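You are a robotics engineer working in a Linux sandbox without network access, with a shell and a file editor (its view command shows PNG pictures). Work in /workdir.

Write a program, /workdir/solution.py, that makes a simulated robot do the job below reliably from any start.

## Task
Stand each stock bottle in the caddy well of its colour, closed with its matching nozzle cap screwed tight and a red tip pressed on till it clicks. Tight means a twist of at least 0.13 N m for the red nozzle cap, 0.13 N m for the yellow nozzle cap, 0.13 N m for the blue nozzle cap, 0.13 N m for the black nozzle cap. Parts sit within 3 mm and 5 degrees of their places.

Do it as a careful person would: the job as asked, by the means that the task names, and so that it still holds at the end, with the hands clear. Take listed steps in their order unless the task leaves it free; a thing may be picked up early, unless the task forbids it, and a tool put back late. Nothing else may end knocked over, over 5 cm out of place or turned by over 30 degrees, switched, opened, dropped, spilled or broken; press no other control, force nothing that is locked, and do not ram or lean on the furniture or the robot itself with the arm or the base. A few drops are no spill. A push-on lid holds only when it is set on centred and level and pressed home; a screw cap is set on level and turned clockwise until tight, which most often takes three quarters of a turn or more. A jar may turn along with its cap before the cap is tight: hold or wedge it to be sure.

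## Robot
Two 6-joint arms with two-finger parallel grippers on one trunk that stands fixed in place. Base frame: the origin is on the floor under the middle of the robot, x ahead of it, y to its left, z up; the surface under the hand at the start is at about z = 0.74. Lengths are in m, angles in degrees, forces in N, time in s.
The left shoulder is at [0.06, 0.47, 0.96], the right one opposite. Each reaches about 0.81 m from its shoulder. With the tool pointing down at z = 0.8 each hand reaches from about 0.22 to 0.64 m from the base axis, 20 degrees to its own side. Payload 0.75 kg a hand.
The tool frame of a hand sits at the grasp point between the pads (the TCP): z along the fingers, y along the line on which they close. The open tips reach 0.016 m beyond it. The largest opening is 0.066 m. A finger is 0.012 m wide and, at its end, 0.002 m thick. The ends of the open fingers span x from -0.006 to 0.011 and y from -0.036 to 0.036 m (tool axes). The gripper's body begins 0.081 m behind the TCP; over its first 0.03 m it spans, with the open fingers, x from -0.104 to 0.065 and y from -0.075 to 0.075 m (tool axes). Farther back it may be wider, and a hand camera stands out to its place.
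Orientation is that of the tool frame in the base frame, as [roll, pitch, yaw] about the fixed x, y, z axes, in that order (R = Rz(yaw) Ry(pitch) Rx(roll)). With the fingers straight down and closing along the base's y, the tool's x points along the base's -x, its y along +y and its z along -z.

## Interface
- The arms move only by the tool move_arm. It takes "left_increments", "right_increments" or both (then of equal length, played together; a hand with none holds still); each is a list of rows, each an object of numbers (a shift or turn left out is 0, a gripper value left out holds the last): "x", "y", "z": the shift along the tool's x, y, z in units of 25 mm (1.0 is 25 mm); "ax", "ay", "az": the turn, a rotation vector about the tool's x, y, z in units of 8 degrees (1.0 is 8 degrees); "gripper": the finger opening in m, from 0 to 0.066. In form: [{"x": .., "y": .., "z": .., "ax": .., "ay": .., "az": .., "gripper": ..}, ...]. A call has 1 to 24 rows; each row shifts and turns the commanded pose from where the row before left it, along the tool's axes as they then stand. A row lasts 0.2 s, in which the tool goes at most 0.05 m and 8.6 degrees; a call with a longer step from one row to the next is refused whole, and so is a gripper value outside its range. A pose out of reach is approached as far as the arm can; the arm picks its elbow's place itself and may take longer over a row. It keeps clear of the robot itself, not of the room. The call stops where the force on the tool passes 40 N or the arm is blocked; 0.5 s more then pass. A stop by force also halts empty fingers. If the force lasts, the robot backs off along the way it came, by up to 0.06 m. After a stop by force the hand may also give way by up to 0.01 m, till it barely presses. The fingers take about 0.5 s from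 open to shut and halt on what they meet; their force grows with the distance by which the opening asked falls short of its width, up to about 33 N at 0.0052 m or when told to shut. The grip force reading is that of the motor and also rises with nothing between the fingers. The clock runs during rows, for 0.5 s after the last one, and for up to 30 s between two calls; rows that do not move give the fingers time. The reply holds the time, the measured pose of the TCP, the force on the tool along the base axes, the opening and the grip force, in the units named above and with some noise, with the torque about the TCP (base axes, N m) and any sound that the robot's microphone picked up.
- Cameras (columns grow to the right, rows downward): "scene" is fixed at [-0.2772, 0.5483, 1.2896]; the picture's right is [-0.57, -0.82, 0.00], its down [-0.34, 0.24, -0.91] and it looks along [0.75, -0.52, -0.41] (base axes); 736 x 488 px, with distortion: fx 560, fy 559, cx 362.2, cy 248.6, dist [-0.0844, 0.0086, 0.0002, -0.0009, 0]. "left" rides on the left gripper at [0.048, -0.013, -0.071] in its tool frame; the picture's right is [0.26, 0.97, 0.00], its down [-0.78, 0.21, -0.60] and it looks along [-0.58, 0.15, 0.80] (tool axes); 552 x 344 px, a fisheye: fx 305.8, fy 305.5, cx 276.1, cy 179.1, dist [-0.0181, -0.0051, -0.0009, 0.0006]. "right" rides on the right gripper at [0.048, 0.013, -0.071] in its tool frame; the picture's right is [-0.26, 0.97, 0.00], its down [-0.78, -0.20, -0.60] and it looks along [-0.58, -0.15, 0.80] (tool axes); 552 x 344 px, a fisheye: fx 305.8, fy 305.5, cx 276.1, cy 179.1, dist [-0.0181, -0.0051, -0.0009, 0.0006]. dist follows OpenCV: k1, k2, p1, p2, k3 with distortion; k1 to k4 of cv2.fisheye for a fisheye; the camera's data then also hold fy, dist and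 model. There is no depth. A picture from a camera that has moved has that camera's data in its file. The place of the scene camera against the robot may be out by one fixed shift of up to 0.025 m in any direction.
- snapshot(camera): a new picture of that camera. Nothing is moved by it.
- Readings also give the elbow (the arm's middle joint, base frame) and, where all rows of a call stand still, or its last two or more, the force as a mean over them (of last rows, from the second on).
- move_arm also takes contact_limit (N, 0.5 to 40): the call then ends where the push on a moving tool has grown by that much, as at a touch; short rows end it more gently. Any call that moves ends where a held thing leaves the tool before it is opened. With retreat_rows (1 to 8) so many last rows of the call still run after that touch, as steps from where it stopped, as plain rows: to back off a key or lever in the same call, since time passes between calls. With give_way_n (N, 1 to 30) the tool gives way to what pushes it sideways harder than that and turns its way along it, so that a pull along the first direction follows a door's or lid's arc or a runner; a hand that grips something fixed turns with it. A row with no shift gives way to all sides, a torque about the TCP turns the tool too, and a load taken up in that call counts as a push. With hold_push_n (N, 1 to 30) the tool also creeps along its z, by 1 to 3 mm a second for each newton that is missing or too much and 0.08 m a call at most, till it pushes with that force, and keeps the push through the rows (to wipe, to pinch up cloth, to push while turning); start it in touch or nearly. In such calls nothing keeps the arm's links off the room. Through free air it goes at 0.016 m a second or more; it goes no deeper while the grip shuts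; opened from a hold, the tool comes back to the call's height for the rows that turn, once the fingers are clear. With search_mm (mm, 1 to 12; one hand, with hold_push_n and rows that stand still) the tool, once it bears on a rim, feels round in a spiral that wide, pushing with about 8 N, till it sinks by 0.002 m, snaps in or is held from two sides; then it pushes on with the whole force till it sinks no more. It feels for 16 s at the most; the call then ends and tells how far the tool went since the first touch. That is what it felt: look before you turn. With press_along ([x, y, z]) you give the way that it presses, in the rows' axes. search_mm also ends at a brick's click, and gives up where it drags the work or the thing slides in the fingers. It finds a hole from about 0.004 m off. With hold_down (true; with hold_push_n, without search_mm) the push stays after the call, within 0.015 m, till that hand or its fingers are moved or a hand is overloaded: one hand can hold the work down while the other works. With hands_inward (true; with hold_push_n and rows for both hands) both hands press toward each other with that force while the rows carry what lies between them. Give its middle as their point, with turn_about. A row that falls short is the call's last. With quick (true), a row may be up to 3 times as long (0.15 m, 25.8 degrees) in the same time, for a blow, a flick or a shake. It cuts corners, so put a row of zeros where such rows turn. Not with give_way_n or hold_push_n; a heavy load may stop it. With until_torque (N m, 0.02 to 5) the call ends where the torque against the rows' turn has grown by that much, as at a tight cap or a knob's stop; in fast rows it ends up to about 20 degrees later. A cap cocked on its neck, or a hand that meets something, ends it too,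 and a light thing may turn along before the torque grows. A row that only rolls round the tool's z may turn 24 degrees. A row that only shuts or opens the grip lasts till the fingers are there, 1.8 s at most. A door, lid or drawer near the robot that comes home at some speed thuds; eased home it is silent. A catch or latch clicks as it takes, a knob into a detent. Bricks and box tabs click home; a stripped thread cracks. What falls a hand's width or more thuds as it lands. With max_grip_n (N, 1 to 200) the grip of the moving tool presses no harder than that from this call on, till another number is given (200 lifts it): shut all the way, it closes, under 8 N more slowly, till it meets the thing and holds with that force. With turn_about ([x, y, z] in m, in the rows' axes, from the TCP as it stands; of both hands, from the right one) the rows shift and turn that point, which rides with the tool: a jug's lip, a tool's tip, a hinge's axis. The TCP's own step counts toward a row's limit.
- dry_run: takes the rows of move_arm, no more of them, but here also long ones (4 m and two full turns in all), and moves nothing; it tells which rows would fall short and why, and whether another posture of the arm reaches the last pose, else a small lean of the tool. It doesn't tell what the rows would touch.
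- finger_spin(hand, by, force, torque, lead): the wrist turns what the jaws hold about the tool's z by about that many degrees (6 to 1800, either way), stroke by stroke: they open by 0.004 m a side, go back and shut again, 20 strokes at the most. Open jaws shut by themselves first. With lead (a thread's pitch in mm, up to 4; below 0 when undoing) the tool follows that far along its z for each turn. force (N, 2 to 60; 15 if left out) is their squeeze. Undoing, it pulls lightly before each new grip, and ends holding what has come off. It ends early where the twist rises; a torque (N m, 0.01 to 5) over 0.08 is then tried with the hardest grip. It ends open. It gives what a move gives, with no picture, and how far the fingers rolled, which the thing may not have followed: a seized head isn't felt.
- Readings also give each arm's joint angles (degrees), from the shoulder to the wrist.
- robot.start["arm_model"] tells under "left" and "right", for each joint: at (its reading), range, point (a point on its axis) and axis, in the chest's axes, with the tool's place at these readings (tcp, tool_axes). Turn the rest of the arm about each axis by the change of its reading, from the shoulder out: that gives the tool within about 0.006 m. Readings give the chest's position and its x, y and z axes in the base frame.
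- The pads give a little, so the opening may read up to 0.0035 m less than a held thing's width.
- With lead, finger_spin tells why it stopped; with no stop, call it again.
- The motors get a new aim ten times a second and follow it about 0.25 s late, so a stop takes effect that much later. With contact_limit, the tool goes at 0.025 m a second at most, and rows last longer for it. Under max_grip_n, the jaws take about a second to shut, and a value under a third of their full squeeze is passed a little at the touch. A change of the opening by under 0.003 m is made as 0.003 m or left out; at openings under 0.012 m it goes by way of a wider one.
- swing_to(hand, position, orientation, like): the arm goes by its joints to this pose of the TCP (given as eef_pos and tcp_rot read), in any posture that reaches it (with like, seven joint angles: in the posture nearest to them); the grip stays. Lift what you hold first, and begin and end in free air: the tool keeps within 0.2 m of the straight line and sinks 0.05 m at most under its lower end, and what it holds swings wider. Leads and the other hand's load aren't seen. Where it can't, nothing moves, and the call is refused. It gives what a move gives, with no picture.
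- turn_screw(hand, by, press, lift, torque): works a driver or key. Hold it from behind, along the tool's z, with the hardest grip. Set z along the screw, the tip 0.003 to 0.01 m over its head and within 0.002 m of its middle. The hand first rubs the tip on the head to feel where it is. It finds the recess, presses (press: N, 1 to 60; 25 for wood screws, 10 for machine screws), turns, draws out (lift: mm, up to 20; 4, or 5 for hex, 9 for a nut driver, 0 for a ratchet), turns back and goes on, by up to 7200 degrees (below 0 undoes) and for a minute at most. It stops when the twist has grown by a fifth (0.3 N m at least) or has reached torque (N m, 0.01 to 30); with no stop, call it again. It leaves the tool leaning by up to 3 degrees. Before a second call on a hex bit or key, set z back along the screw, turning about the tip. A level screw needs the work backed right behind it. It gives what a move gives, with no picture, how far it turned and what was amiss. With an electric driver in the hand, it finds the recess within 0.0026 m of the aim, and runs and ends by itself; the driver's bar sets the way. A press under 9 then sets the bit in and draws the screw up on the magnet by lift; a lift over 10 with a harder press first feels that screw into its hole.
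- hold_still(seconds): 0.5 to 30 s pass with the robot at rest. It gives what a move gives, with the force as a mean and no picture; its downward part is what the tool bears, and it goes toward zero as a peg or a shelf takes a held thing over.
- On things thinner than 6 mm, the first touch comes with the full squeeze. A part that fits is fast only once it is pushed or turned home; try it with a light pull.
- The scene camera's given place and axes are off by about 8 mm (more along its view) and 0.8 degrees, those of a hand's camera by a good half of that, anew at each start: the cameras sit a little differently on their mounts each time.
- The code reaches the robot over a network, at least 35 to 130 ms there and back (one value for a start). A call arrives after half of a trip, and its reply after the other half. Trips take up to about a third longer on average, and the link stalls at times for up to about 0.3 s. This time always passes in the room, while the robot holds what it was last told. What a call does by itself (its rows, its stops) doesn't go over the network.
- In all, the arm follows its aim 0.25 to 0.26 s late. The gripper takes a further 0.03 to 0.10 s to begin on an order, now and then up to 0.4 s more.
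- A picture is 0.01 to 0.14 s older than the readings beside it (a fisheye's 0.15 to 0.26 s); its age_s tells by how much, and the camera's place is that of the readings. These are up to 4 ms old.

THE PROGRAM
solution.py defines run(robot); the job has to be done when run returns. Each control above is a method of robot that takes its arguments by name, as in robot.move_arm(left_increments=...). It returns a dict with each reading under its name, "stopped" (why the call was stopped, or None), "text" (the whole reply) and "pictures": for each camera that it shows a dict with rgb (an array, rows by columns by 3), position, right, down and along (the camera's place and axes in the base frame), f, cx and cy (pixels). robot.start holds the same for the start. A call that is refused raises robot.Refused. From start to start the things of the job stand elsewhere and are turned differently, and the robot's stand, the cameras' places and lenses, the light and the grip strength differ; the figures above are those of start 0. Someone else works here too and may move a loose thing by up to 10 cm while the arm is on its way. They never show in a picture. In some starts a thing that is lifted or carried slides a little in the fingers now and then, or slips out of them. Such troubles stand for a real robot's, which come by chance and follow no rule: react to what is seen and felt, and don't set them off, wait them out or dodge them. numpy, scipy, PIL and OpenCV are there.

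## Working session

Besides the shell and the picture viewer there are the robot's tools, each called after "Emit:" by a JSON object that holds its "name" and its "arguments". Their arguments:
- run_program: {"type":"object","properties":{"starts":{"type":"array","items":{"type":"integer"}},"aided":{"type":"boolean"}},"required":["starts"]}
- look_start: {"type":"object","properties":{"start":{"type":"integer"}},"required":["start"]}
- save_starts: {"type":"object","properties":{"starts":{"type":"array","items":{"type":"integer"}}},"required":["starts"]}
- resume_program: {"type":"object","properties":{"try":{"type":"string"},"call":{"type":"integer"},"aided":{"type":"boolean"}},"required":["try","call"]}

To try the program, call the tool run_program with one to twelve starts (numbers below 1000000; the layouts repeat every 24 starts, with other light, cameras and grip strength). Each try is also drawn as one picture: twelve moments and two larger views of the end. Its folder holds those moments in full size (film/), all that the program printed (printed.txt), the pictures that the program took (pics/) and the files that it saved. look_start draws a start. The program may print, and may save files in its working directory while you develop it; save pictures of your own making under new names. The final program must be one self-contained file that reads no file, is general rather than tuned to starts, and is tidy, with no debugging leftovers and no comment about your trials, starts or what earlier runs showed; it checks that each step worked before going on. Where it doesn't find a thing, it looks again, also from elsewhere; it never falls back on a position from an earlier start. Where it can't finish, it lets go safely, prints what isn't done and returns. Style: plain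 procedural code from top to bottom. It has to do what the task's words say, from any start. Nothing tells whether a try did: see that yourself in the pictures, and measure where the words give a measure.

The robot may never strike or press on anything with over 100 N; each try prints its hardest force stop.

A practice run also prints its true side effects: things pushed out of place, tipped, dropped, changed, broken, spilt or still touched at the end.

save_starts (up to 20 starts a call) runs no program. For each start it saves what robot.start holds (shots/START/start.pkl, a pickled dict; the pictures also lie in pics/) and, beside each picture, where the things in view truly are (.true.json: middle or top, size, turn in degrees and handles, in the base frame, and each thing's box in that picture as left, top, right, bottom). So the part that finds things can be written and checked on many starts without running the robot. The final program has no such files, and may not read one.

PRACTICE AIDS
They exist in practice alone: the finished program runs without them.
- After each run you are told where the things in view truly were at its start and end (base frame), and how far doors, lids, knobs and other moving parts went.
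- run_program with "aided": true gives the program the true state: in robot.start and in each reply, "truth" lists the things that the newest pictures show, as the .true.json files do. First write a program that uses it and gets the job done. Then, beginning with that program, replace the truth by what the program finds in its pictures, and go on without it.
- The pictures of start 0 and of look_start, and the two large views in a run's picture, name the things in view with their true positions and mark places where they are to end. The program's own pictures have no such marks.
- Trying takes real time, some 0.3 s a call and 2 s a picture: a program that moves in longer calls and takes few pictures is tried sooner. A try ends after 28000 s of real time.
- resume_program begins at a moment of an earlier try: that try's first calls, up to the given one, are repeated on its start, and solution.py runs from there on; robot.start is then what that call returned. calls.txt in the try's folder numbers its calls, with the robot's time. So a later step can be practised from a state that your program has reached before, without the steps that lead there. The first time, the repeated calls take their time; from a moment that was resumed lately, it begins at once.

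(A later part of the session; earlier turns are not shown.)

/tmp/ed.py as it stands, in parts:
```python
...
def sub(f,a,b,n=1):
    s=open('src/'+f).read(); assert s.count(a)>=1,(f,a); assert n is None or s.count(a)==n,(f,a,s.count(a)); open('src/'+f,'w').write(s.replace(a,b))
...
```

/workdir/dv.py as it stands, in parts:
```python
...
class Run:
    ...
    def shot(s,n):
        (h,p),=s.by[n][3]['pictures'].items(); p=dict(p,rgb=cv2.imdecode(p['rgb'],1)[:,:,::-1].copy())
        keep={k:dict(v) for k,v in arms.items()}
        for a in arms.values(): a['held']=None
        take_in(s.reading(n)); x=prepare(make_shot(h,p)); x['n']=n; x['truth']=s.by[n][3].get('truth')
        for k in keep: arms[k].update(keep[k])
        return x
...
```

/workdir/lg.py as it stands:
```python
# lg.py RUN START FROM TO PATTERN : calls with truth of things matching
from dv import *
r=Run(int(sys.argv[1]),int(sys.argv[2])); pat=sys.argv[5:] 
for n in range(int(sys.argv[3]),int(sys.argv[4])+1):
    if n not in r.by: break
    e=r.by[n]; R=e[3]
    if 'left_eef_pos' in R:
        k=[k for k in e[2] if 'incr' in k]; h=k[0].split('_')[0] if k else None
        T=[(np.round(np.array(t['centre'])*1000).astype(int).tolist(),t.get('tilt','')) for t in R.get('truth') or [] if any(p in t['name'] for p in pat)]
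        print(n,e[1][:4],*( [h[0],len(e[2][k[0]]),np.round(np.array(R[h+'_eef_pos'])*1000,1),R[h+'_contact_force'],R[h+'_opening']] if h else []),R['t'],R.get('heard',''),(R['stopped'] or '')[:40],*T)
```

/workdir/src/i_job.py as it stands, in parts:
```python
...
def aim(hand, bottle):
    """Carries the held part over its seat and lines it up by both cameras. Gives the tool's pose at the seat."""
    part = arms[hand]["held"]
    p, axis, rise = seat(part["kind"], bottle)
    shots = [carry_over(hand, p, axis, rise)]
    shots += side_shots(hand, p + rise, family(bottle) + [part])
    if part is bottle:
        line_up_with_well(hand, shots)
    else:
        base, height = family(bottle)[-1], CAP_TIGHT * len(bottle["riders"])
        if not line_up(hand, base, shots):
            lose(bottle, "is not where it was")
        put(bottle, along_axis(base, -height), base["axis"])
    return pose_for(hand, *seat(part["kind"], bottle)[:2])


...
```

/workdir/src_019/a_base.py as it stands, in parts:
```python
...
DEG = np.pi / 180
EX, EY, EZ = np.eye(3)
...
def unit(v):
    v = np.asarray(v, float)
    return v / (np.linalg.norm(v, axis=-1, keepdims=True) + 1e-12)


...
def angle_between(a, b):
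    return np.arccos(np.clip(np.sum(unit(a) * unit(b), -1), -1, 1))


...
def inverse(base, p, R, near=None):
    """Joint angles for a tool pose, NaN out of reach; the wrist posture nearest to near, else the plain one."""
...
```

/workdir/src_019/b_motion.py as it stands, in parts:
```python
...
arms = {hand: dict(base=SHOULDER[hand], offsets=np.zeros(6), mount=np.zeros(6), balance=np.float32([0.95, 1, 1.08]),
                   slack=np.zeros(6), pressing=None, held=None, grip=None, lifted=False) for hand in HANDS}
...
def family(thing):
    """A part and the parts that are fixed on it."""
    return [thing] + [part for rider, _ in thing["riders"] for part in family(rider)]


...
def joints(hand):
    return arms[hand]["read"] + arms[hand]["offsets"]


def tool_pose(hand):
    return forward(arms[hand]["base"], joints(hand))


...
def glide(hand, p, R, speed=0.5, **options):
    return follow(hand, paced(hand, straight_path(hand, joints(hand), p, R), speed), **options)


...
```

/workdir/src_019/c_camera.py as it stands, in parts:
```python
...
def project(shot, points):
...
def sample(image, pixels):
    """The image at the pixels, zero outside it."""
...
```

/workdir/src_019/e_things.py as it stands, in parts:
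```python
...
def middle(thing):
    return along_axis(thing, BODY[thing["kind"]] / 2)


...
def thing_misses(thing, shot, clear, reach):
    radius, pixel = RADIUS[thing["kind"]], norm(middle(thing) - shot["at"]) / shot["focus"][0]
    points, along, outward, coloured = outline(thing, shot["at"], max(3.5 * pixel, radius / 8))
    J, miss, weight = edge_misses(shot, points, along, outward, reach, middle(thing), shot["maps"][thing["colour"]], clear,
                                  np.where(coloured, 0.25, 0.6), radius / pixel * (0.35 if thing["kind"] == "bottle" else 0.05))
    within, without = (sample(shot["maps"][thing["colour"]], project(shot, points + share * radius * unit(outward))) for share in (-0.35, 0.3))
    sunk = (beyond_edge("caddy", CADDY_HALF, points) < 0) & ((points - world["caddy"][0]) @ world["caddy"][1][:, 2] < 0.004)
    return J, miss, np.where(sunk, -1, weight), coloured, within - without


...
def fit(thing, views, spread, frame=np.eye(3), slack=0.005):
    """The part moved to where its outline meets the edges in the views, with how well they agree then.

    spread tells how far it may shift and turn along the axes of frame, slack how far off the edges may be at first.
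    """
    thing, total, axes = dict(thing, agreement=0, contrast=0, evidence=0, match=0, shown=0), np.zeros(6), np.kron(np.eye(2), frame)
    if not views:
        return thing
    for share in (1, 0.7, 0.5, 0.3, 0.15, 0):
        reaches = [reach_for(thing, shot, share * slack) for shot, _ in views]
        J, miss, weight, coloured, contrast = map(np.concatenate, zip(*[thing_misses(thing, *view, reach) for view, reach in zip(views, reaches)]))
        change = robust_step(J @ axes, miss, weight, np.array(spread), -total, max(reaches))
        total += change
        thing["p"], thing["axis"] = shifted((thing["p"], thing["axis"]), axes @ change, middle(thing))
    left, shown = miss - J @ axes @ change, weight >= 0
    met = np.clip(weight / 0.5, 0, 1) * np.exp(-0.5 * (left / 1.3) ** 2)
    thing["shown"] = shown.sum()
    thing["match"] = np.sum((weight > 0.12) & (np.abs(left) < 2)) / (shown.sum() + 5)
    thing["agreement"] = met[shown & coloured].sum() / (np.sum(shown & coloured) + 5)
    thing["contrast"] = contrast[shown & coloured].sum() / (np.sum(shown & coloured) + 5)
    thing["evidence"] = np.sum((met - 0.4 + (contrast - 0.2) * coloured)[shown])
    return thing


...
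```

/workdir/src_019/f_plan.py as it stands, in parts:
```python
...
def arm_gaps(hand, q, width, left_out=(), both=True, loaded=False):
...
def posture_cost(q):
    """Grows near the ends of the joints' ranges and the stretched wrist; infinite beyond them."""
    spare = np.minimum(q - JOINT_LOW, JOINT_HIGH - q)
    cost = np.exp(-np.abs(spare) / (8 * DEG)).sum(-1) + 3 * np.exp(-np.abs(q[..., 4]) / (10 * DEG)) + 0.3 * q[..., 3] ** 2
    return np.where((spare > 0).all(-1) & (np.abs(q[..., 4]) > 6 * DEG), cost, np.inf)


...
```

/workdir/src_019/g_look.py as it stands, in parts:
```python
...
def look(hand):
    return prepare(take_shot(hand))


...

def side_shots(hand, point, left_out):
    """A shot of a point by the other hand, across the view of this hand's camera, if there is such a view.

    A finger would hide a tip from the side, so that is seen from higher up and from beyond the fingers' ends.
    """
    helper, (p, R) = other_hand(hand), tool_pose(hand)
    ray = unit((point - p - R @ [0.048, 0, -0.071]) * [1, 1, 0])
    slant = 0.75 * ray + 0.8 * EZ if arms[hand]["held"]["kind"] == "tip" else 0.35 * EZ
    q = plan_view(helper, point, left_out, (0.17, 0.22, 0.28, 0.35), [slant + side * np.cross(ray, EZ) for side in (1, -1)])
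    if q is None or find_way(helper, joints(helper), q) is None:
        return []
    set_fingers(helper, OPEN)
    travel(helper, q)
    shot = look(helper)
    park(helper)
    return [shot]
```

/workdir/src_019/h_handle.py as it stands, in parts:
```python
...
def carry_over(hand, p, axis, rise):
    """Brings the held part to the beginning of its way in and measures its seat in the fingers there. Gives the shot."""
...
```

```bash
cd /workdir; cat > p1.py <<'E'
from ed import *
sub('e_things.py','''    within, without = (sample(shot["maps"][thing["colour"]], project(shot, points + share * radius * unit(outward))) for share in (-0.35, 0.3))
''','''    inner, outer = (project(shot, points + share * radius * unit(outward)) for share in (-0.35, 0.3))
    contrast = sample(shot["maps"][thing["colour"]], inner) * sample(clear, inner) - sample(shot["maps"][thing["colour"]], outer)
''')
sub('e_things.py','coloured, within - without','coloured, contrast')
sub('g_look.py','def side_shots(','''def uncovering_shot(hand, shot):
    """The shot, or a new one from a little aside if the held cap hides the bottle under it."""
    held, (p, R) = arms[hand]["held"], tool_pose(hand)
    if held["kind"] != "cap" or angle_between(shot["at"] - middle(held), EZ) > 24 * DEG:
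        return shot
    for step in (0.035, 0.025, -0.035):
        at = p + step * unit(shot["axes"][:, 1] * [1, 1, 0])
        q = inverse(arms[hand]["base"], at, R, joints(hand))
        if np.isfinite(posture_cost(q)) and arm_gaps(hand, q, arms[hand]["width"], [held]).min() > 0.004:
            glide(hand, at, R)
            return look(hand)
    return shot


def side_shots(''')
sub('i_job.py','''    shots = [carry_over(hand, p, axis, rise)]
    shots += side_shots(hand, p + rise, family(bottle) + [part])
''','''    shots = [uncovering_shot(hand, carry_over(hand, p, axis, rise))]
    shots += side_shots(hand, (p + rise + part["p"]) / 2, family(bottle) + [part])
''')
E
./py p1.py; cat off.py | head -20; (./py t39.py cap 19:122 19:128 19:129 19:134 19:143 19:126 > /tmp/o1 &  ./py t39.py tip 19:122 19:142 19:127 19:128 18:121 19:140 > /tmp/o2; wait); cat /tmp/o1 /tmp/o2
```

```text
import pickle,sys,rl,time,glob
from mont import mont
for f in sorted(glob.glob('/workdir/src/[a-i]_*.py')): exec(compile(open(f).read(),f,'exec'))
np.set_printoptions(linewidth=200,suppress=True,precision=2)
def reset():
    world.clear(); things.clear(); job.clear()
    for h in HANDS: arms[h].update(base=SHOULDER[h],offsets=np.zeros(6),mount=np.zeros(6),balance=np.float32([0.95,1,1.08]),held=None)
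def loadshots(run,st):
    L=rl.load(run,st); out=[]
    for e in rl.shots(L):
        if e['hand']=='scene': continue
        take_in(e['read']); s=make_shot(e['hand'],e['pic']); s['n']=e['n']; s['truth']=e['truth']; out.append(s)
    return L,out
def bgr(s): return np.clip(s['image'],0,255).astype(np.uint8)[:,:,::-1].copy()
def dots(im,s,X,col=(0,255,0)):
    for u in project(s,np.reshape(X,(-1,3))):
        if np.abs(u).max()<2000: cv2.circle(im,tuple(np.round(u*16).astype(int).tolist()),14,col,-1,cv2.LINE_AA,4)
122 101 r bla 1 err [ 0.1 -0.2 -0.5] side [-1.9 -0.9 -1. ] base [ 0.3  0.7 -1. ] own 29 [[51, 36], [131, 102]] 121/120 
122 278 r red 1 err [0.7 0.8 0.4] side [-1.4 -0.1 -0.2] base [ 0.2 -3.2  0.3] own 29 [[50, 34], [134, 102]] 139/136 
122 595 r blu 1 err [-0.8 -0.2  0. ] side [-0.8 -0.9 -1.2] base [ 0.7 -3.  -0.7] own 29 [[51, 37], [132, 105]] 108/107 
122 794 r yel 1 err [ 0.2 -0.5 -1.5] side [-2.  -0.9 -0.6] base [-0.4 -0.4  1.6] own 14 [[51, 28], [13, 72]] 110/99 
128 102 r bla 1 err [0.5 2.  0.8] side [ 0.5 -1.3  0.2] base [-2.5  0.6  0.9] own 12 [[40, 25], [0, 105]] 54/53 <<<<
128 325 r red 1 err [-0.   0.7 -0.3] side [-0.2 -0.2  2. ] base [-1.5 -2.5  2.7] own 29 [[49, 39], [131, 97]] 127/126 
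128 492 r blu 1 err [ 0.4 -0.  -0.3] side [0.  0.  2.4] base [ 1.4 -2.4  2.9] own 21 [[44, 33], [120, 109]] 134/132 
128 670 r yel 1 err [-0.3  0.2 -0.6] side [-0.3 -0.1  2.4] base [ 1.9 -1.1  3.1] own 29 [[51, 34], [132, 107]] 126/125 
129 98 r bla 1 err [ 1.2  0.1 -0.5] side [-2.1 -0.9 -2. ] base [-1.  -0.7 -0.8] own 31 [[50, 36], [136, 100]] 151/149 
129 284 r yel 1 err [ 0.3 -1.  -1. ] side [-1.6 -1.2 -1.8] base [-3.3 -4.3  0. ] own 31 [[47, 31], [138, 98]] 127/125 
129 472 r red 1 err [-0.6 -0.2  0.4] side [-1.7  0.  -0.2] base [-1.1 -2.9  0.6] own 14 [[50, 25], [18, 123]] 175/172 
129 643 r blu 1 err [ 1.1 -0.6 -0.4] side [-2.3 -1.2  0.5] base [-1.4 -1.6  1. ] own 31 [[50, 20], [136, 97]] 111/111 
134 98 r red 1 err [-0.4 -0.8 -0.8] side [-0.1 -2.   0.2] base [1.  0.6 0.8] own 32 [[50, 32], [132, 100]] 141/140 
134 261 r blu 1 err [-0.   0.2  0.7] side [-0.9 -0.9  2.4] base [ 0.7 -1.7  2.1] own 31 [[54, 29], [134, 92]] 120/119 
134 435 r bla 1 err [0.9 0.7 0.8] side [ 0.7 -2.3  0.7] base [4.1 0.8 0.6] own 11 [[38, 25], [14, 95]] 13/13 
134 605 r yel 1 err [ 0.1 -1.1  0.4] side [-0.8 -1.6  0.5] base [ 0.8 -3.1  0.7] own 32 [[49, 30], [135, 94]] 123/123 
143 99 r bla 1 err [ 0.1 -1.3 -0.1] side [-1.3 -1.4 -0.5] base [-0.7 -0.7  0.3] own 33 [[50, 33], [136, 100]] 168/167 
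143 271 r red 1 err [ 0.2 -1.2 -0.1] side [-0.8 -2.  -0.7] base [-1.4 -1.5  0.6] own 33 [[51, 36], [138, 100]] 140/140 
143 443 r blu 1 err [ 1.3 -1.7 -1.2] side [-1.1 -1.5 -0.2] base [-0.4  1.2  0.8] own 34 [[50, 34], [139, 103]] 124/124 <<<<
143 621 r yel 1 err [ 0.1 -0.1 -0.9] side [-1.2 -1.5  1.5] base [-0.7 -2.7  2.3] own 33 [[54, 34], [139, 102]] 138/137 
126 104 r blu 1 err [-1.5  0.3 -0.4] side [-1.5 -1.2  0. ] base [ 0.1 -0.   1.3] own 29 [[48, 36], [131, 87]] 102/102 
126 273 r yel 1 err [-0.4 -0.5 -0.8] side [-1.8 -0.6 -0.9] base [-2.6 -0.9 -0. ] own 29 [[48, 39], [132, 94]] 107/105 
126 510 r bla 1 err [-1.   0.4 -0.5] side [-1.7 -0.4  0.2] base [-0.5  0.4  0.7] own 18 [[46, 41], [115, 88]] 101/99 
126 679 r red 1 err [-1.3  0.8 -0.2] side [-0.7 -0.7  1.3] base [-1.1 -2.3  2.4] own 30 [[48, 38], [134, 89]] 120/118 
122 179 l red 1 err [-0.3  0.1  0.9] side [1.8 1.4 1.6] base [-0.8  0.4  0.1] own 112 [[57, 31], [47, 75]] 177/169 
122 354 l red 1 err [0.1 0.2 0.8] side [ 2.6 -0.3 -0.1] base [ 0.2 -2.2 -1.6] own 72 [[17, 28], [18, 75]] 161/152 
122 372 l red 1 err [ 1.2 -0.5  0.5] side [3.  0.1 0. ] base [ 0.7 -1.1  0.3] own 75 [[16, 32], [20, 73]] 159/156 
122 474 r red 1 err [0.  0.6 1.5] side [-1.1 -0.5 -2.6] base [-1.8  0.4 -1.6] own 92 [[48, 42], [50, 75]] 238/236 
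122 677 l red 1 err [-0.   0.4  1.3] side [3.  0.6 1.1] base [ 0.6 -1.7 -0.3] own 125 [[51, 44], [49, 75]] 237/236 
142 163 r red 1 err [1.1 0.1 1.5] side [-1.6 -2.4 -1.2] base [-1.5 -0.2 -0.5] own 113 [[46, 39], [42, 75]] 194/193 
142 406 r red 1 err [-0.6  0.3  2.9] side [-0.1 -3.  -2.1] base [ 0.  -1.9 -0.8] own 96 [[47, 37], [48, 81]] 200/198 
142 447 r red 1 err [ 1.2 -0.7  1.9] side [-3.3 -1.7 -2.1] base [-1.9  1.6 -0.2] own 91 [[44, 40], [56, 75]] 219/218 
142 570 r red 1 err [ 0.6 -0.6  0.6] side [-1.3 -2.5 -1.7] base [-1.6 -0.4 -0.4] own 113 [[56, 42], [42, 75]] 230/225 
142 732 l red 1 err [ 0.2 -0.   1.2] side [1.3 2.3 1. ] base [0.8 1.  0.2] own 101 [[60, 25], [54, 66]] 210/200 
142 972 r red 1 err [-0.5 -0.2  1.1] side [-1.2 -2.  -1.6] base [-1.3 -0.3 -0.8] own 114 [[48, 40], [42, 75]] 206/204 
127 193 r red 1 err [0.4 0.1 0.3] side [-0.2 -1.8  0.8] base [-2.1  1.1 -0.1] own 104 [[50, 36], [55, 75]] 222/220 
127 451 l red 1 err [0.3 0.5 1.9] side [-0.9  1.6 -1.2] base [-0.9  0.2 -1.1] own 112 [[52, 35], [46, 75]] 184/179 
127 618 l red 1 err [ 0.6 -0.2  1.1] side [-0.4  0.8 -1.1] base [-1.3  2.6 -0.8] own 103 [[48, 39], [43, 75]] 197/193 
127 884 l red 1 err [ 0.1 -0.7  1.7] side [-1.5  1.9 -1.3] base [-1.9  4.  -1.2] own 113 [[49, 37], [40, 75]] 194/192 
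128 175 r red 1 err [ 1.5 -4.3  0.7] side [-0.9  4.9 -1.5] base [-2.2  6.5 -0.3] own 90 [[52, 41], [44, 83]] 212/198 <<<<
128 219 r red 1 err [-0.4  0.3 -1.6] side [-0.5 -0.2 -1.6] base [ 0.7 -5.6 -0.3] own 90 [[51, 46], [47, 75]] 211/211 
128 399 l red 1 err [0.7 1.4 1.9] side [ 0.4  1.1 -0.4] base [-0.8  1.5 -0.8] own 104 [[48, 42], [61, 75]] 228/203 
128 575 l red 1 err [-0.3  0.2  3.1] side [ 1.1  1.  -1. ] base [ 0.  -0.6 -1.6] own 115 [[48, 36], [60, 75]] 223/210 
128 745 l red 1 err [0.2 0.6 2.6] side [-0.1  2.5 -0.8] base [-1.  -0.2 -0.6] own 105 [[46, 37], [64, 75]] 230/227 
121 173 r red 1 err [1.  0.4 1.8] side [-2.  -2.2 -0.7] base [-1.  -0.7 -0.2] own 113 [[49, 41], [43, 75]] 211/211 
121 418 l red 1 err [-0.   0.1  1.7] side [ 0.9  3.  -0.6] base [ 1.   3.1 -1.3] own 111 [[54, 31], [42, 75]] 190/190 
121 601 l red 1 err [0.4 0.2 0.1] side [ 2.7  1.7 -1.6] base [ 0.4 -0.1 -1.1] own 125 [[57, 44], [41, 74]] 236/234 
121 793 l red 1 err [-0.2 -0.6  1.8] side [ 2.2  1.7 -0.7] base [ 0.1  1.7 -1.2] own 111 [[59, 40], [41, 75]] 212/210 
140 176 r red 1 err [0.8 0.4 1.7] side [-0.2 -0.1  1.1] base [-1.4 -0.   0.8] own 75 [[45, 39], [45, 72]] 198/196 
140 349 l red 1 err [ 0.3 -0.6  1. ] side [ 0.5  1.8 -0.8] base [-1.1  2.6  0.2] own 104 [[51, 25], [56, 70]] 210/210 
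140 531 r red 1 err [1.2 0.3 2.2] side [-0.3  0.4 -1.4] base [-1.8 -0.2  0.4] own 86 [[47, 38], [43, 79]] 199/197 
140 834 r red 1 err [ 0.6 -0.   0.3] side [ 0.4 -0.8 -0.5] base [-1.1  2.9  0.4] own 108 [[56, 36], [37, 73]] 201/201 
```

```bash
cd /workdir; awk '$1>=335 && $1<=400' runs/019_start122/trace.txt | grep -v ' fit ' | cut -c1-150 | head -50; ./py lg.py 019 122 340 382 'tip' 'red nozzle cap' | cut -c1-250 | awk '{print}' | sed 's/(\[5[0-9][0-9], -128, 938\], 0)//' | cut -c1-220
```

```text
336 627 . press_tip_on red bottle0
336 627 .. grasp red tip8
344 644 ...  shut left [10. 99. 13.0 22] cost 8.8 e [-0.8  0.4 -0.6] F[ 0.6 -0.8  0.1] o11.5   32.6
345 646 .. aim left red bottle0
349 656 ...  grip red tip [349] (array([-1.2, -0.1, -0.5]), np.float64(0.5))
349 656 ... side_shots left
354 667 ...  line_up held [-0.5  3.  -0.1] base [ 0.2 -2.2 -1.6] side [ 2.6 -0.3 -0.1] True [165, 171, 169, 169, 168, 167, 168, 168, 167, 170, 170, 16
358 673 ..  near e [-0.7 -0.5  0.1] 0.4 F[ 0.7 -1.3 -2.7] o11.5  
359 675 ..  bear () e [ 0.4 -1.3  4.5] 0.3 F[-2.5  3.3  2.8] o11.5  
360 676 ..  bear (3, 6, 6) e [-0.6 -0.6  2.7] 1.3 F[-0.5  1.3 14.3] o11.5  
361 678 ..  bear (8, 11, 11) e [-1.3  0.3  2.1] 2.7 F[ 0.7  0.2 21.9] o11.5  
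362 679 ..  bear (13, 16, 16) e [-2.3  0.5  2.1] 3.8 F[ 2.  -1.1 28.4] o11.5  
364 682 .. aim left red bottle0
367 684 ...  grip red tip [367] (array([ 0.9, -1.1,  0.5]), np.float64(1.3))
367 684 ... side_shots left
372 693 ...  line_up held [ 1.   0.8 -0.7] base [ 0.6 -1.2  0.2] side [ 3.   0.1 -0.1] True [172, 169, 173, 172, 170, 172, 172, 174, 175, 174, 169, 17
375 698 ..  near e [ 0.6  0.3 -0.4] 0.5 F[-2.1  3.1  2.6] o11.5  
376 700 ..  bear () e [ 0.2 -1.3  7.1] 0.8 F[-2.9  4.2  5.2] o11.5  
377 702 ..  bear (3, 6, 6) e [ 0.1 -0.1  5.9] 1.3 F[-0.5  2.2 14.9] o11.5  
378 703 ..  bear (8, 11, 11) e [-0.9 -0.1  5.4] 2.7 F[ 0.4  2.  22.2] o11.5  
379 704 ..  bear (13, 16, 16) e [-1.4  0.2  5.2] 3.8 F[ 0.6  1.9 31.4] o11.5  
380 705 ..  bear (19, 22, 22) e [-3.   0.9  4.9] 5.4 F[ 3.5  0.2 38.4] o11.5  
382 708 .. !! the tip has not clicked 
382 708 . free_hands
382 708 .. lay_aside left
382 708 ... set_down left
387 723 ....  grip red tip [387] (array([ 2.2,  0.9, -0.5]), np.float64(3.1))
394 730 ....  near e [-0.   0.2 -0.8] 0.3 F[-3.8  5.2  0.3] o11.5  
395 731 ....  bear (0, 0.5) e [ 0.6 -0.4  4.1] 0.1 F[ 0.4 -1.3  9.1] o11.5  
395 731 .... let_go left
400 742 . survey
340 hold 640.8   ([315, -68, 908], 0) ([415, 108, 755], 93)  ([428, -22, 755], 91) ([374, -149, 755], 93)
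342 move l 2 [410.9 102.  776. ] [0.5, -1.5, 1.7] 0.022 641.9   ([315, -68, 908], 0) ([415, 108, 755], 93)  ([428, -22, 755], 91) ([374, -149, 755], 93)
343 move l 2 [411.  103.4 767.5] [-0.2, 0.5, 1.2] 0.022 643.0   ([315, -68, 908], 0) ([415, 108, 755], 93)  ([428, -22, 755], 91) ([374, -149, 755], 93)
344 move l 1 [411.1 103.2 767.3] [0.6, -0.8, 0.1] 0.0115 644.0   ([315, -68, 908], 0) ([414, 110, 757], 93)  ([428, -22, 755], 91) ([374, -149, 755], 93)
345 move l 8 [410.5 105.9 812.7] [0.3, -1.0, -2.3] 0.0115 646.2   ([315, -68, 908], 0) ([413, 112, 802], 93)  ([428, -22, 755], 91) ([374, -149, 755], 93)
346 move l 24 [444.7 -59.6 935.8] [1.6, -0.6, 1.6] 0.0115 651.6   ([315, -68, 908], 0) ([465, -57, 938], 36)  ([428, -22, 755], 91) ([374, -149, 755], 93)
347 move l 15 [297.4 -60.2 933.9] [-3.2, 3.4, 2.0] 0.0115 655.2   ([315, -68, 908], 0) ([316, -63, 945], 1)  ([428, -22, 755], 91) ([374, -149, 755], 93)
348 hold 656.3   ([315, -68, 908], 0) ([317, -64, 945], 1)  ([428, -22, 755], 91) ([374, -149, 755], 93)
350 move r 1 [ 242.6 -424.8 1080. ] [3.0, 0.7, 2.2] 0.066 659.1   ([315, -68, 908], 0) ([317, -64, 945], 1)  ([428, -22, 755], 91) ([374, -149, 755], 93)
351 move r 15 [ 261.6  -81.6 1002.2] [-1.2, -4.0, -0.6] 0.066 662.7   ([315, -68, 908], 0) ([317, -64, 945], 1)  ([428, -22, 755], 91) ([374, -149, 755], 93)
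352 hold 663.8   ([315, -68, 908], 0) ([318, -64, 945], 1)  ([428, -22, 755], 91) ([374, -149, 755], 93)
354 move r 14 [ 240.7 -420.9 1078.6] [1.5, 0.2, 1.3] 0.066 667.3   ([315, -68, 908], 0) ([318, -64, 945], 1)  ([428, -22, 755], 91) ([374, -149, 755], 93)
355 move l 2 [295.8 -65.  934. ] [-2.9, 2.8, 2.9] 0.0115 670.4   ([315, -68, 908], 0) ([315, -68, 946], 3)  ([428, -22, 755], 91) ([374, -149, 755], 93)
356 move l 2 [294.9 -64.9 925.3] [-2.0, 3.0, 1.6] 0.0115 671.3   ([315, -68, 908], 0) ([315, -68, 937], 3)  ([428, -22, 755], 91) ([374, -149, 755], 93)
357 move l 2 [294.1 -66.1 926.4] [-2.9, 2.7, 2.4] 0.0115 672.3   ([315, -68, 908], 0) ([313, -69, 938], 3)  ([428, -22, 755], 91) ([374, -149, 755], 93)
358 move l 2 [294.8 -65.9 927. ] [0.7, -1.3, -2.7] 0.0115 673.3   ([315, -68, 908], 0) ([314, -69, 939], 3)  ([428, -22, 755], 91) ([374, -149, 755], 93)
359 move l 7 [295.8 -66.7 914.1] [-2.5, 3.3, 2.8] 0.0115 675.3   ([315, -68, 908], 0) ([315, -69, 926], 3)  ([428, -22, 755], 91) ([374, -149, 755], 93)
360 move l 3 [294.9 -65.7 912.1] [-0.5, 1.3, 14.3] 0.0115 676.5   ([315, -69, 908], 0) ([314, -69, 923], 3)  ([428, -22, 755], 91) ([374, -149, 755], 93)
361 move l 3 [294.3 -64.6 911.4] [0.7, 0.2, 21.9] 0.0115 677.6   ([314, -68, 908], 1) ([313, -68, 923], 3)  ([428, -22, 755], 91) ([374, -149, 755], 93)
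362 move l 3 [293.5 -64.2 911.2] [2.0, -1.1, 28.4] 0.0115 678.8   ([314, -68, 908], 1) ([312, -68, 922], 4)  ([428, -22, 755], 91) ([374, -149, 755], 93)
363 move l 3 [294.1 -64.  911.6] [0.4, -0.4, 0.6] 0.0115 680.0   ([313, -68, 909], 1) ([313, -67, 923], 4)  ([428, -22, 755], 91) ([374, -149, 755], 93)
364 move l 6 [298.4 -66.2 934.2] [2.0, -3.3, -3.1] 0.0115 681.8   ([315, -69, 908], 0) ([318, -69, 946], 4)  ([428, -22, 755], 91) ([374, -149, 755], 93)
365 move l 1 [294.5 -66.5 932.6] [3.5, -3.1, -4.6] 0.0115 682.6   ([315, -69, 908], 0) ([314, -69, 944], 3)  ([428, -22, 755], 91) ([374, -149, 755], 93)
366 hold 683.6   ([315, -69, 908], 0) ([314, -69, 945], 3)  ([428, -22, 755], 91) ([374, -149, 755], 93)
368 move r 1 [ 239.3 -421.  1077.9] [1.1, 0.9, 0.2] 0.066 685.0   ([315, -69, 908], 0) ([314, -69, 945], 3)  ([428, -22, 755], 91) ([374, -149, 755], 93)
369 move r 14 [ 265.6  -85.9 1000. ] [0.2, -3.1, -0.7] 0.066 688.4   ([315, -69, 908], 0) ([314, -69, 945], 3)  ([428, -22, 755], 91) ([374, -149, 755], 93)
370 hold 689.4   ([315, -69, 908], 0) ([313, -69, 945], 3)  ([428, -22, 755], 91) ([374, -149, 755], 93)
372 move r 14 [ 240.7 -420.7 1075.2] [1.9, 1.3, 1.7] 0.066 692.9   ([315, -69, 908], 0) ([313, -69, 945], 3)  ([428, -22, 755], 91) ([374, -149, 755], 93)
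373 move l 6 [294.5 -65.9 930.1] [-2.5, 3.7, 2.7] 0.0115 696.7   ([315, -69, 908], 0) ([314, -67, 942], 10)  ([428, -22, 755], 91) ([374, -149, 755], 93)
374 move l 1 [293.2 -66.6 926.9] [-1.9, 4.2, 3.0] 0.0115 697.5   ([315, -69, 908], 0) ([313, -68, 939], 10)  ([428, -22, 755], 91) ([374, -149, 755], 93)
375 move l 2 [294.3 -66.7 926.1] [-2.1, 3.1, 2.6] 0.0115 698.5   ([315, -69, 908], 0) ([314, -68, 938], 10)  ([428, -22, 755], 91) ([374, -149, 755], 93)
376 move l 7 [293.9 -68.1 916. ] [-2.9, 4.2, 5.2] 0.0115 700.4   ([315, -70, 908], 0) ([314, -69, 928], 11)  ([428, -22, 755], 91) ([374, -149, 755], 93)
377 move l 3 [293.9 -66.8 914.7] [-0.5, 2.2, 14.9] 0.0115 701.6   ([315, -69, 908], 0) ([313, -68, 927], 10)  ([428, -22, 755], 91) ([374, -149, 755], 93)
378 move l 3 [293.  -66.5 914. ] [0.4, 2.0, 22.2] 0.0115 702.8   ([314, -69, 908], 0) ([313, -68, 926], 9)  ([428, -22, 755], 91) ([374, -149, 755], 93)
379 move l 3 [292.6 -66.1 913.7] [0.6, 1.9, 31.4] 0.0115 703.9   ([314, -69, 908], 0) ([312, -68, 926], 9)  ([428, -22, 755], 91) ([374, -149, 755], 93)
380 move l 3 [291.2 -65.1 913.2] [3.5, 0.2, 38.4] 0.0115 705.1   ([313, -68, 908], 1) ([310, -67, 925], 8)  ([428, -22, 755], 91) ([374, -149, 755], 93)
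381 move l 3 [291.1 -64.8 913.3] [-0.9, 2.0, 5.3] 0.0115 706.3   ([312, -68, 909], 1) ([310, -67, 926], 9)  ([428, -22, 755], 91) ([374, -149, 755], 93)
382 move l 6 [293.5 -68.3 932. ] [3.8, -4.1, -3.2] 0.0115 708.0   ([314, -70, 908], 0) ([313, -70, 944], 10)  ([428, -22, 755], 91) ([374, -149, 755], 93)
```

```bash
cd /workdir; awk '$1>=150 && $1<=230' runs/019_start142/trace.txt | grep -v ' fit ' | cut -c1-130 | sed -n 1,32p; echo ...; ./py lg.py 019 142 170 188 'black stock' | cut -c1-150; ./py t24.py 19:128:175
```

```text
153 314 ...  shut right [10. -85. 12.0 22] cost 3.1 e [-0.5 -0.2 -0.3] F[-0.1  0.4  5. ] o11.1   32.7
154 317 .. aim right black bottle3
158 325 ...  grip red tip [158] (array([-0.6, -0.2,  1.3]), np.float64(0.9))
158 325 ... side_shots right
163 336 ...  line_up held [ 0.5 -0.3  1.3] base [-1.5 -0.2 -0.5] side [-1.6 -2.4 -1.2] True [196, 196, 196, 196, 196, 196, 182, 19
168 343 ..  near e [0.3 0.  0.2] 0.4 F[-0.8  0.  -3.6] o11.0  
169 345 ..  bear () e [ 1.1 -0.   5.2] 0.4 F[-3.1 -2.6  2.7] o11.0  
170 346 ..  bear (3, 6, 6) e [1.2 0.1 1.4] 0.3 F[-2.  -2.  10.1] o11.0  snap
171 347 .. let_go right
174 351 . stand_in_well black bottle3
174 351 .. grasp black bottle3
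183 368 ...  shut right [129. -55. 6.0 65] cost 1.1 e [ 0.1 -0.4 -0. ] F[-3.6 -2.2  1.5] o49.6   33.1
184 370 .. aim right black bottle3
185 372 ... !! the black bottle has slipped out of the fingers 
185 372 . free_hands
185 372 .. let_go right
189 381 . survey
...
170 move r 3 [339.5 -91.2 922.3] [-2.0, -2.0, 10.1] 0.011 346.0 snap  ([329, -67, 821], 0)
171 move r 2 [339.5 -91.2 922.3] [-1.0, 0.6, 2.8] 0.011 347.0   ([329, -67, 821], 0)
172 move r 2 [339.5 -91.3 922.3] [-1.2, -0.5, 2.8] 0.011 347.9   ([329, -67, 821], 0)
173 move r 1 [340.3 -92.2 922.6] [-0.6, -0.7, 2.6] 0.022 348.9   ([329, -67, 821], 0)
174 move r 8 [ 319.  -129.5  926.7] [0.8, 1.7, -3.1] 0.022 351.1   ([329, -67, 821], 0)
175 move r 1 [ 319.5 -130.9  927.5] [1.0, 2.2, -2.4] 0.0652 353.4   ([329, -67, 821], 0)
176 move r 24 [ 366.   -90.4 1015.8] [-6.6, -2.7, -0.3] 0.0652 358.9   ([329, -67, 821], 0)
177 move r 6 [363.  -94.9 914.1] [0.9, 0.1, 1.8] 0.0652 360.6   ([329, -67, 821], 0)
178 hold 361.7   ([329, -67, 821], 0)
180 move r 1 [360.4 -93.1 907.5] [2.0, 0.3, 1.1] 0.0652 362.7   ([329, -67, 821], 0)
181 move r 9 [337.6 -72.8 885.7] [1.2, -0.9, 1.8] 0.0652 365.1   ([329, -67, 821], 0)
182 move r 2 [336.8 -73.  886.8] [-4.5, -3.3, 0.9] 0.0652 366.1   ([329, -67, 821], 0)
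183 move r 1 [337.  -72.9 887. ] [-3.6, -2.2, 1.5] 0.0496 367.6   ([328, -67, 821], 0)
184 move r 8 [336.4 -74.6 925.4] [1.1, 0.6, -6.6] 0.0496 369.8   ([328, -69, 859], 0)
185 move r 24 [350.4 -71.1 979.2] [-1.3, -0.7, -0.2] 0.0 372.0  stopped in row 6 (right hand): the held  ([322, -73, 821], 0)
186 move r 1 [350.4 -71.1 979.2] [-2.4, -1.4, -0.6] 0.012 372.9   ([322, -73, 821], 0)
187 move r 8 [ 373.   -93.5 1001.1] [-5.4, -2.8, -1.4] 0.012 375.1   ([322, -73, 821], 0)
188 move r 1 [ 373.3  -93.8 1019.4] [-0.1, 0.4, -2.6] 0.012 375.9   ([322, -73, 821], 0)
128 175 r tip True err [ 1.5 -4.3  0.7] side [-0.9  4.9 -1.5] base [-2.2  6.5 -0.3] grip [-1.6  0.2 -0. ] ang 124 3.0s [198, 209, 199, 209, 199, 210, 188, 208, 212, 212, 185, 106, 208, 199, 175, 186, 185, 208] <<<<
```

View /workdir/v/a.png

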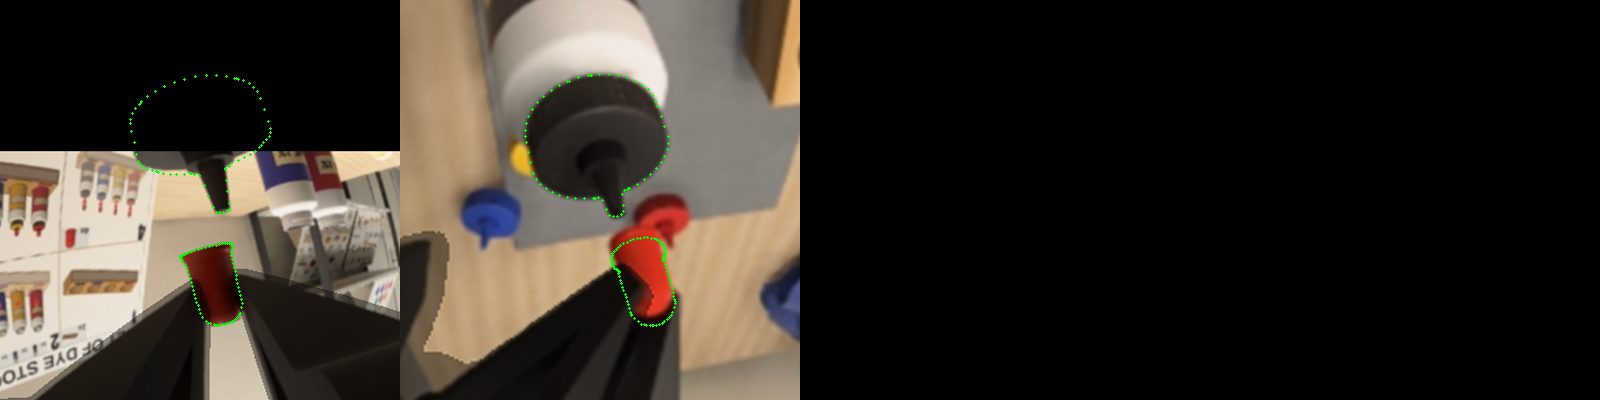

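```bash
cd /workdir; awk '$1>=388 && $1<=500' runs/019_start142/trace.txt | grep -v ' fit ' | cut -c1-120 | sed -n 1,50p; ./py lg.py 019 142 396 422 'red nozzle tip' 'red nozzle cap' | cut -c1-250 | sed 's/(\[59[0-9], -[0-9], 93[0-9]\], [0-9]*)//' | cut -c1-200
```

```text
396 791 ...  shut right [10. -66. 12.0 22] cost 2.9 e [ 2.2 -0.6 -0.6] F[ 0.4 -0.2  1.2] o11.9   33.2
397 794 .. aim right red bottle0
401 803 ...  grip red tip [401] (array([-1.1,  0.8, -0.9]), np.float64(3.1))
401 803 ... side_shots right
406 813 ...  line_up held [ 2.2 -0.2  2.8] base [ 0.  -1.9 -0.8] side [-0.1 -3.  -2.1] True [200, 201, 201, 201, 200, 18
409 818 ..  near e [-0.3  0.4 -0.2] 0.4 F[0.5 1.3 1.3] o11.8  
410 820 ..  bear () e [ 1.6  3.9 16.1] 2.0 F[ 0.2 -0.3  9.2] o11.9  
413 823 ..  near e [ 0.1 -0.  -0.3] 0.4 F[ 0.7 -0.5  1.9] o11.9  
414 825 ..  bear () e [ 0.6  4.6 16.3] 1.9 F[0.2 0.1 8.9] o11.9  
417 828 ..  near e [ 0.3  0.5 -0.2] 0.4 F[0.7 0.5 1.9] o11.9  
418 830 ..  bear () e [ 2.   2.9 16.2] 2.1 F[-0.3 -0.7 10.2] o11.9  
421 832 ..  near e [-0.1  0.1 -0.5] 0.3 F[-2.6 -2.8  0.6] o11.9  
422 834 ..  bear () e [ 3.3  4.  16.5] 2.0 F[-0.2 -1.4  8. ] o11.9  
427 839 ..  near e [-0.1 -0.4 -0.6] 0.4 F[ 0.6  0.2 -1.6] o11.9  
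428 841 ..  bear () e [ 1.6  3.8 16.2] 2.2 F[-0.6 -0.3  9.9] o11.9  
431 844 ..  near e [0.6 0.3 0.2] 0.1 F[0.4 0.5 0.3] o11.9  
432 846 ..  bear () e [ 1.7  3.5 16.1] 2.1 F[0.7 0.5 9.5] o11.9  
436 850 ..  near e [ 0.3  0.3 -0.6] 0.3 F[ 2.1  2.1 -1.6] o11.9  
437 852 ..  bear () e [ 1.3  3.2 16.3] 1.9 F[ 0.2 -0.5  9.3] o11.9  
438 852 .. aim right red bottle0
442 862 ...  grip red tip [442] (array([ 2.4, -0.8,  0.7]), np.float64(3.7))
442 862 ... side_shots right
447 874 ...  line_up held [-1.2 -0.7  1.9] base [-1.9  1.6 -0.2] side [-3.3 -1.7 -2.1] True [219, 218, 218, 220, 212, 21
450 879 ..  near e [ 0.   0.1 -0.8] 0.2 F[-0.5  0.2  0.4] o11.9  
451 881 ..  bear () e [ 1.   2.8 15.9] 1.5 F[ 0.1 -1.3  9.9] o11.9  
454 884 ..  near e [-0.5 -0.1 -0.8] 0.2 F[1.1 1.5 2.5] o11.9  
455 886 ..  bear () e [-0.6  2.2 15.9] 1.2 F[ 0.4 -1.2 11.6] o11.9  
459 889 ..  near e [-0.3 -0.  -0.4] 0.3 F[ 0.9  0.6 -1.9] o11.9  
460 891 ..  bear () e [ 1.2  3.3 16. ] 1.6 F[ 1.1 -0.7 10.2] o11.9  
465 896 ..  near e [ 0.6  0.5 -1.1] 0.3 F[ 5.1  3.2 -1.7] o11.9  
466 898 ..  bear () e [-0.3  2.2 16. ] 1.0 F[-0.1 -1.8 11.9] o11.9  
469 900 ..  near e [ 0.6 -0.1 -0.1] 0.2 F[-2.9 -3.1 -0.7] o11.9  
470 902 ..  bear () e [ 0.8  3.1 16. ] 1.5 F[ 0.2 -1.   9.9] o11.9  
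474 906 ..  near e [ 0.4  0.1 -0.9] 0.2 F[ 5.1  2.6 -1.6] o11.9  
475 908 ..  bear () e [ 0.4  2.7 15.8] 1.4 F[ 1.  -1.5 11.7] o11.9  
479 911 ..  near e [-0.5  0.1 -1. ] 0.1 F[ 0.5 -0.1 -1.2] o11.9  
480 913 ..  bear () e [ 0.1  3.  15.9] 1.4 F[ 0.6  0.  11.1] o11.9  
481 914 .. !! the red tip does not go into its place 
481 914 . free_hands
481 914 .. lay_aside right
481 914 ... set_down right
486 928 ....  grip red tip [486] (array([ 2.3, -0.3,  0.8]), np.float64(2.8))
489 933 ....  near e [ 0.1  0.1 -0.9] 0.7 F[-0.6 -0.4  2. ] o11.7  
490 935 ....  bear (0, 0.5) e [ 0.9 -0.4  1. ] 0.6 F[-1.8 -1.   2.4] o11.7  
490 935 .... let_go right
495 947 . survey
396 move r 1 [ 390.  -257.8  765.2] [0.4, -0.2, 1.2] 0.0119 791.4   ([332, -76, 908], 0)  ([440, 14, 755], 93) ([414, -24, 755], 93) ([395, -248, 756], 92)
397 move r 8 [ 388.5 -257.4  808.5] [-0.1, 0.4, -2.8] 0.0118 793.5   ([332, -76, 908], 0)  ([440, 14, 755], 93) ([414, -24, 755], 93) ([395, -249, 800], 92)
398 move r 24 [ 368.9 -119.7  966.3] [2.8, 3.5, -0.2] 0.0118 799.0   ([332, -76, 908], 0)  ([440, 14, 755], 93) ([414, -24, 755], 93) ([366, -103, 962], 154)
399 move r 10 [340.6 -93.6 953.6] [0.1, 0.6, 2.8] 0.0118 801.6   ([332, -76, 908], 0)  ([440, 14, 755], 93) ([414, -24, 755], 93) ([324, -70, 948], 175)
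400 hold 802.7   ([332, -76, 908], 0)  ([440, 14, 755], 93) ([414, -24, 755], 93) ([332, -73, 949], 174)
402 move l 1 [ 239.7  413.4 1081.7] [-0.3, -0.8, -0.5] 0.0646 803.8   ([332, -76, 908], 0)  ([440, 14, 755], 93) ([414, -24, 755], 93) ([333, -74, 948], 174)
403 move l 17 [ 302.5  -21.3 1003. ] [-2.2, 4.3, -1.3] 0.0646 807.9   ([332, -76, 908], 0)  ([440, 14, 755], 93) ([414, -24, 755], 93) ([333, -74, 948], 175)
404 hold 808.9   ([332, -76, 908], 0)  ([440, 14, 755], 93) ([414, -24, 755], 93) ([333, -74, 947], 175)
406 move l 17 [ 244.2  412.6 1081.9] [3.2, 0.1, 1.9] 0.0646 813.1   ([332, -76, 908], 0)  ([440, 14, 755], 93) ([414, -24, 755], 93) ([332, -74, 947], 175)
407 move r 2 [339.6 -97.1 944.5] [1.2, -1.1, -3.3] 0.0118 816.3   ([332, -76, 908], 0)  ([440, 14, 755], 93) ([414, -24, 755], 93) ([332, -77, 940], 178)
408 move r 1 [340.4 -95.6 943.7] [0.2, 0.1, 1.8] 0.0119 817.1   ([332, -76, 908], 0)  ([440, 14, 755], 93) ([414, -24, 755], 93) ([333, -76, 939], 178)
409 move r 2 [339.4 -95.8 940.5] [0.5, 1.3, 1.3] 0.0118 818.1   ([332, -76, 908], 0)  ([440, 14, 755], 93) ([414, -24, 755], 93) ([332, -76, 936], 179)
410 move r 7 [341.7 -92.4 939.2] [0.2, -0.3, 9.2] 0.0119 820.1   ([334, -73, 909], 1)  ([440, 14, 755], 93) ([414, -24, 755], 93) ([334, -72, 935], 177)
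411 move r 2 [341.  -96.8 942.6] [-0.4, -0.3, -3.4] 0.0119 821.1   ([332, -76, 908], 0)  ([440, 14, 755], 93) ([414, -24, 755], 93) ([333, -77, 938], 179)
412 move r 2 [342.  -96.2 943.6] [0.7, -1.0, 2.2] 0.0119 822.0   ([332, -76, 908], 0)  ([440, 14, 755], 93) ([414, -24, 755], 93) ([334, -76, 939], 178)
413 move r 2 [341.3 -96.3 940.4] [0.7, -0.5, 1.9] 0.0119 823.0   ([332, -76, 908], 0)  ([440, 14, 755], 93) ([414, -24, 755], 93) ([334, -77, 936], 179)
414 move r 7 [342.1 -91.7 939.4] [0.2, 0.1, 8.9] 0.0119 825.0   ([333, -72, 909], 1)  ([440, 14, 755], 93) ([414, -24, 755], 93) ([334, -72, 935], 177)
415 move r 1 [339.7 -95.4 943.1] [0.7, -0.6, -3.4] 0.0119 825.8   ([332, -76, 908], 0)  ([440, 14, 755], 93) ([414, -24, 755], 93) ([332, -76, 938], 178)
416 move r 1 [340.6 -93.9 944.2] [0.0, 1.0, 1.9] 0.0119 826.6   ([332, -76, 908], 0)  ([440, 14, 755], 93) ([414, -24, 755], 93) ([333, -74, 939], 178)
417 move r 2 [340.7 -94.4 940.5] [0.7, 0.5, 1.9] 0.0119 827.6   ([332, -76, 908], 0)  ([440, 14, 755], 93) ([414, -24, 755], 93) ([333, -75, 936], 179)
418 move r 7 [342.8 -92.1 939.3] [-0.3, -0.7, 10.2] 0.0119 829.6   ([333, -74, 909], 1)  ([440, 14, 755], 93) ([414, -24, 755], 93) ([335, -72, 935], 177)
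419 move r 1 [338.5 -97.1 943.1] [-0.5, 0.3, -2.5] 0.0119 830.4   ([331, -76, 908], 0)  ([440, 14, 755], 93) ([414, -24, 755], 93) ([331, -78, 938], 179)
420 move r 1 [337.6 -94.5 942. ] [-2.4, -2.9, 0.6] 0.0119 831.2   ([332, -76, 908], 0)  ([440, 14, 755], 93) ([414, -24, 755], 93) ([330, -75, 937], 178)
421 move r 2 [338.9 -94.8 940.2] [-2.6, -2.8, 0.6] 0.0119 832.2   ([332, -76, 908], 0)  ([440, 14, 755], 93) ([414, -24, 755], 93) ([331, -75, 935], 179)
422 move r 7 [342.5 -91.  939.5] [-0.2, -1.4, 8.0] 0.0119 834.2   ([334, -73, 909], 1)  ([440, 14, 755], 93) ([414, -24, 755], 93) ([335, -71, 935], 177)
```

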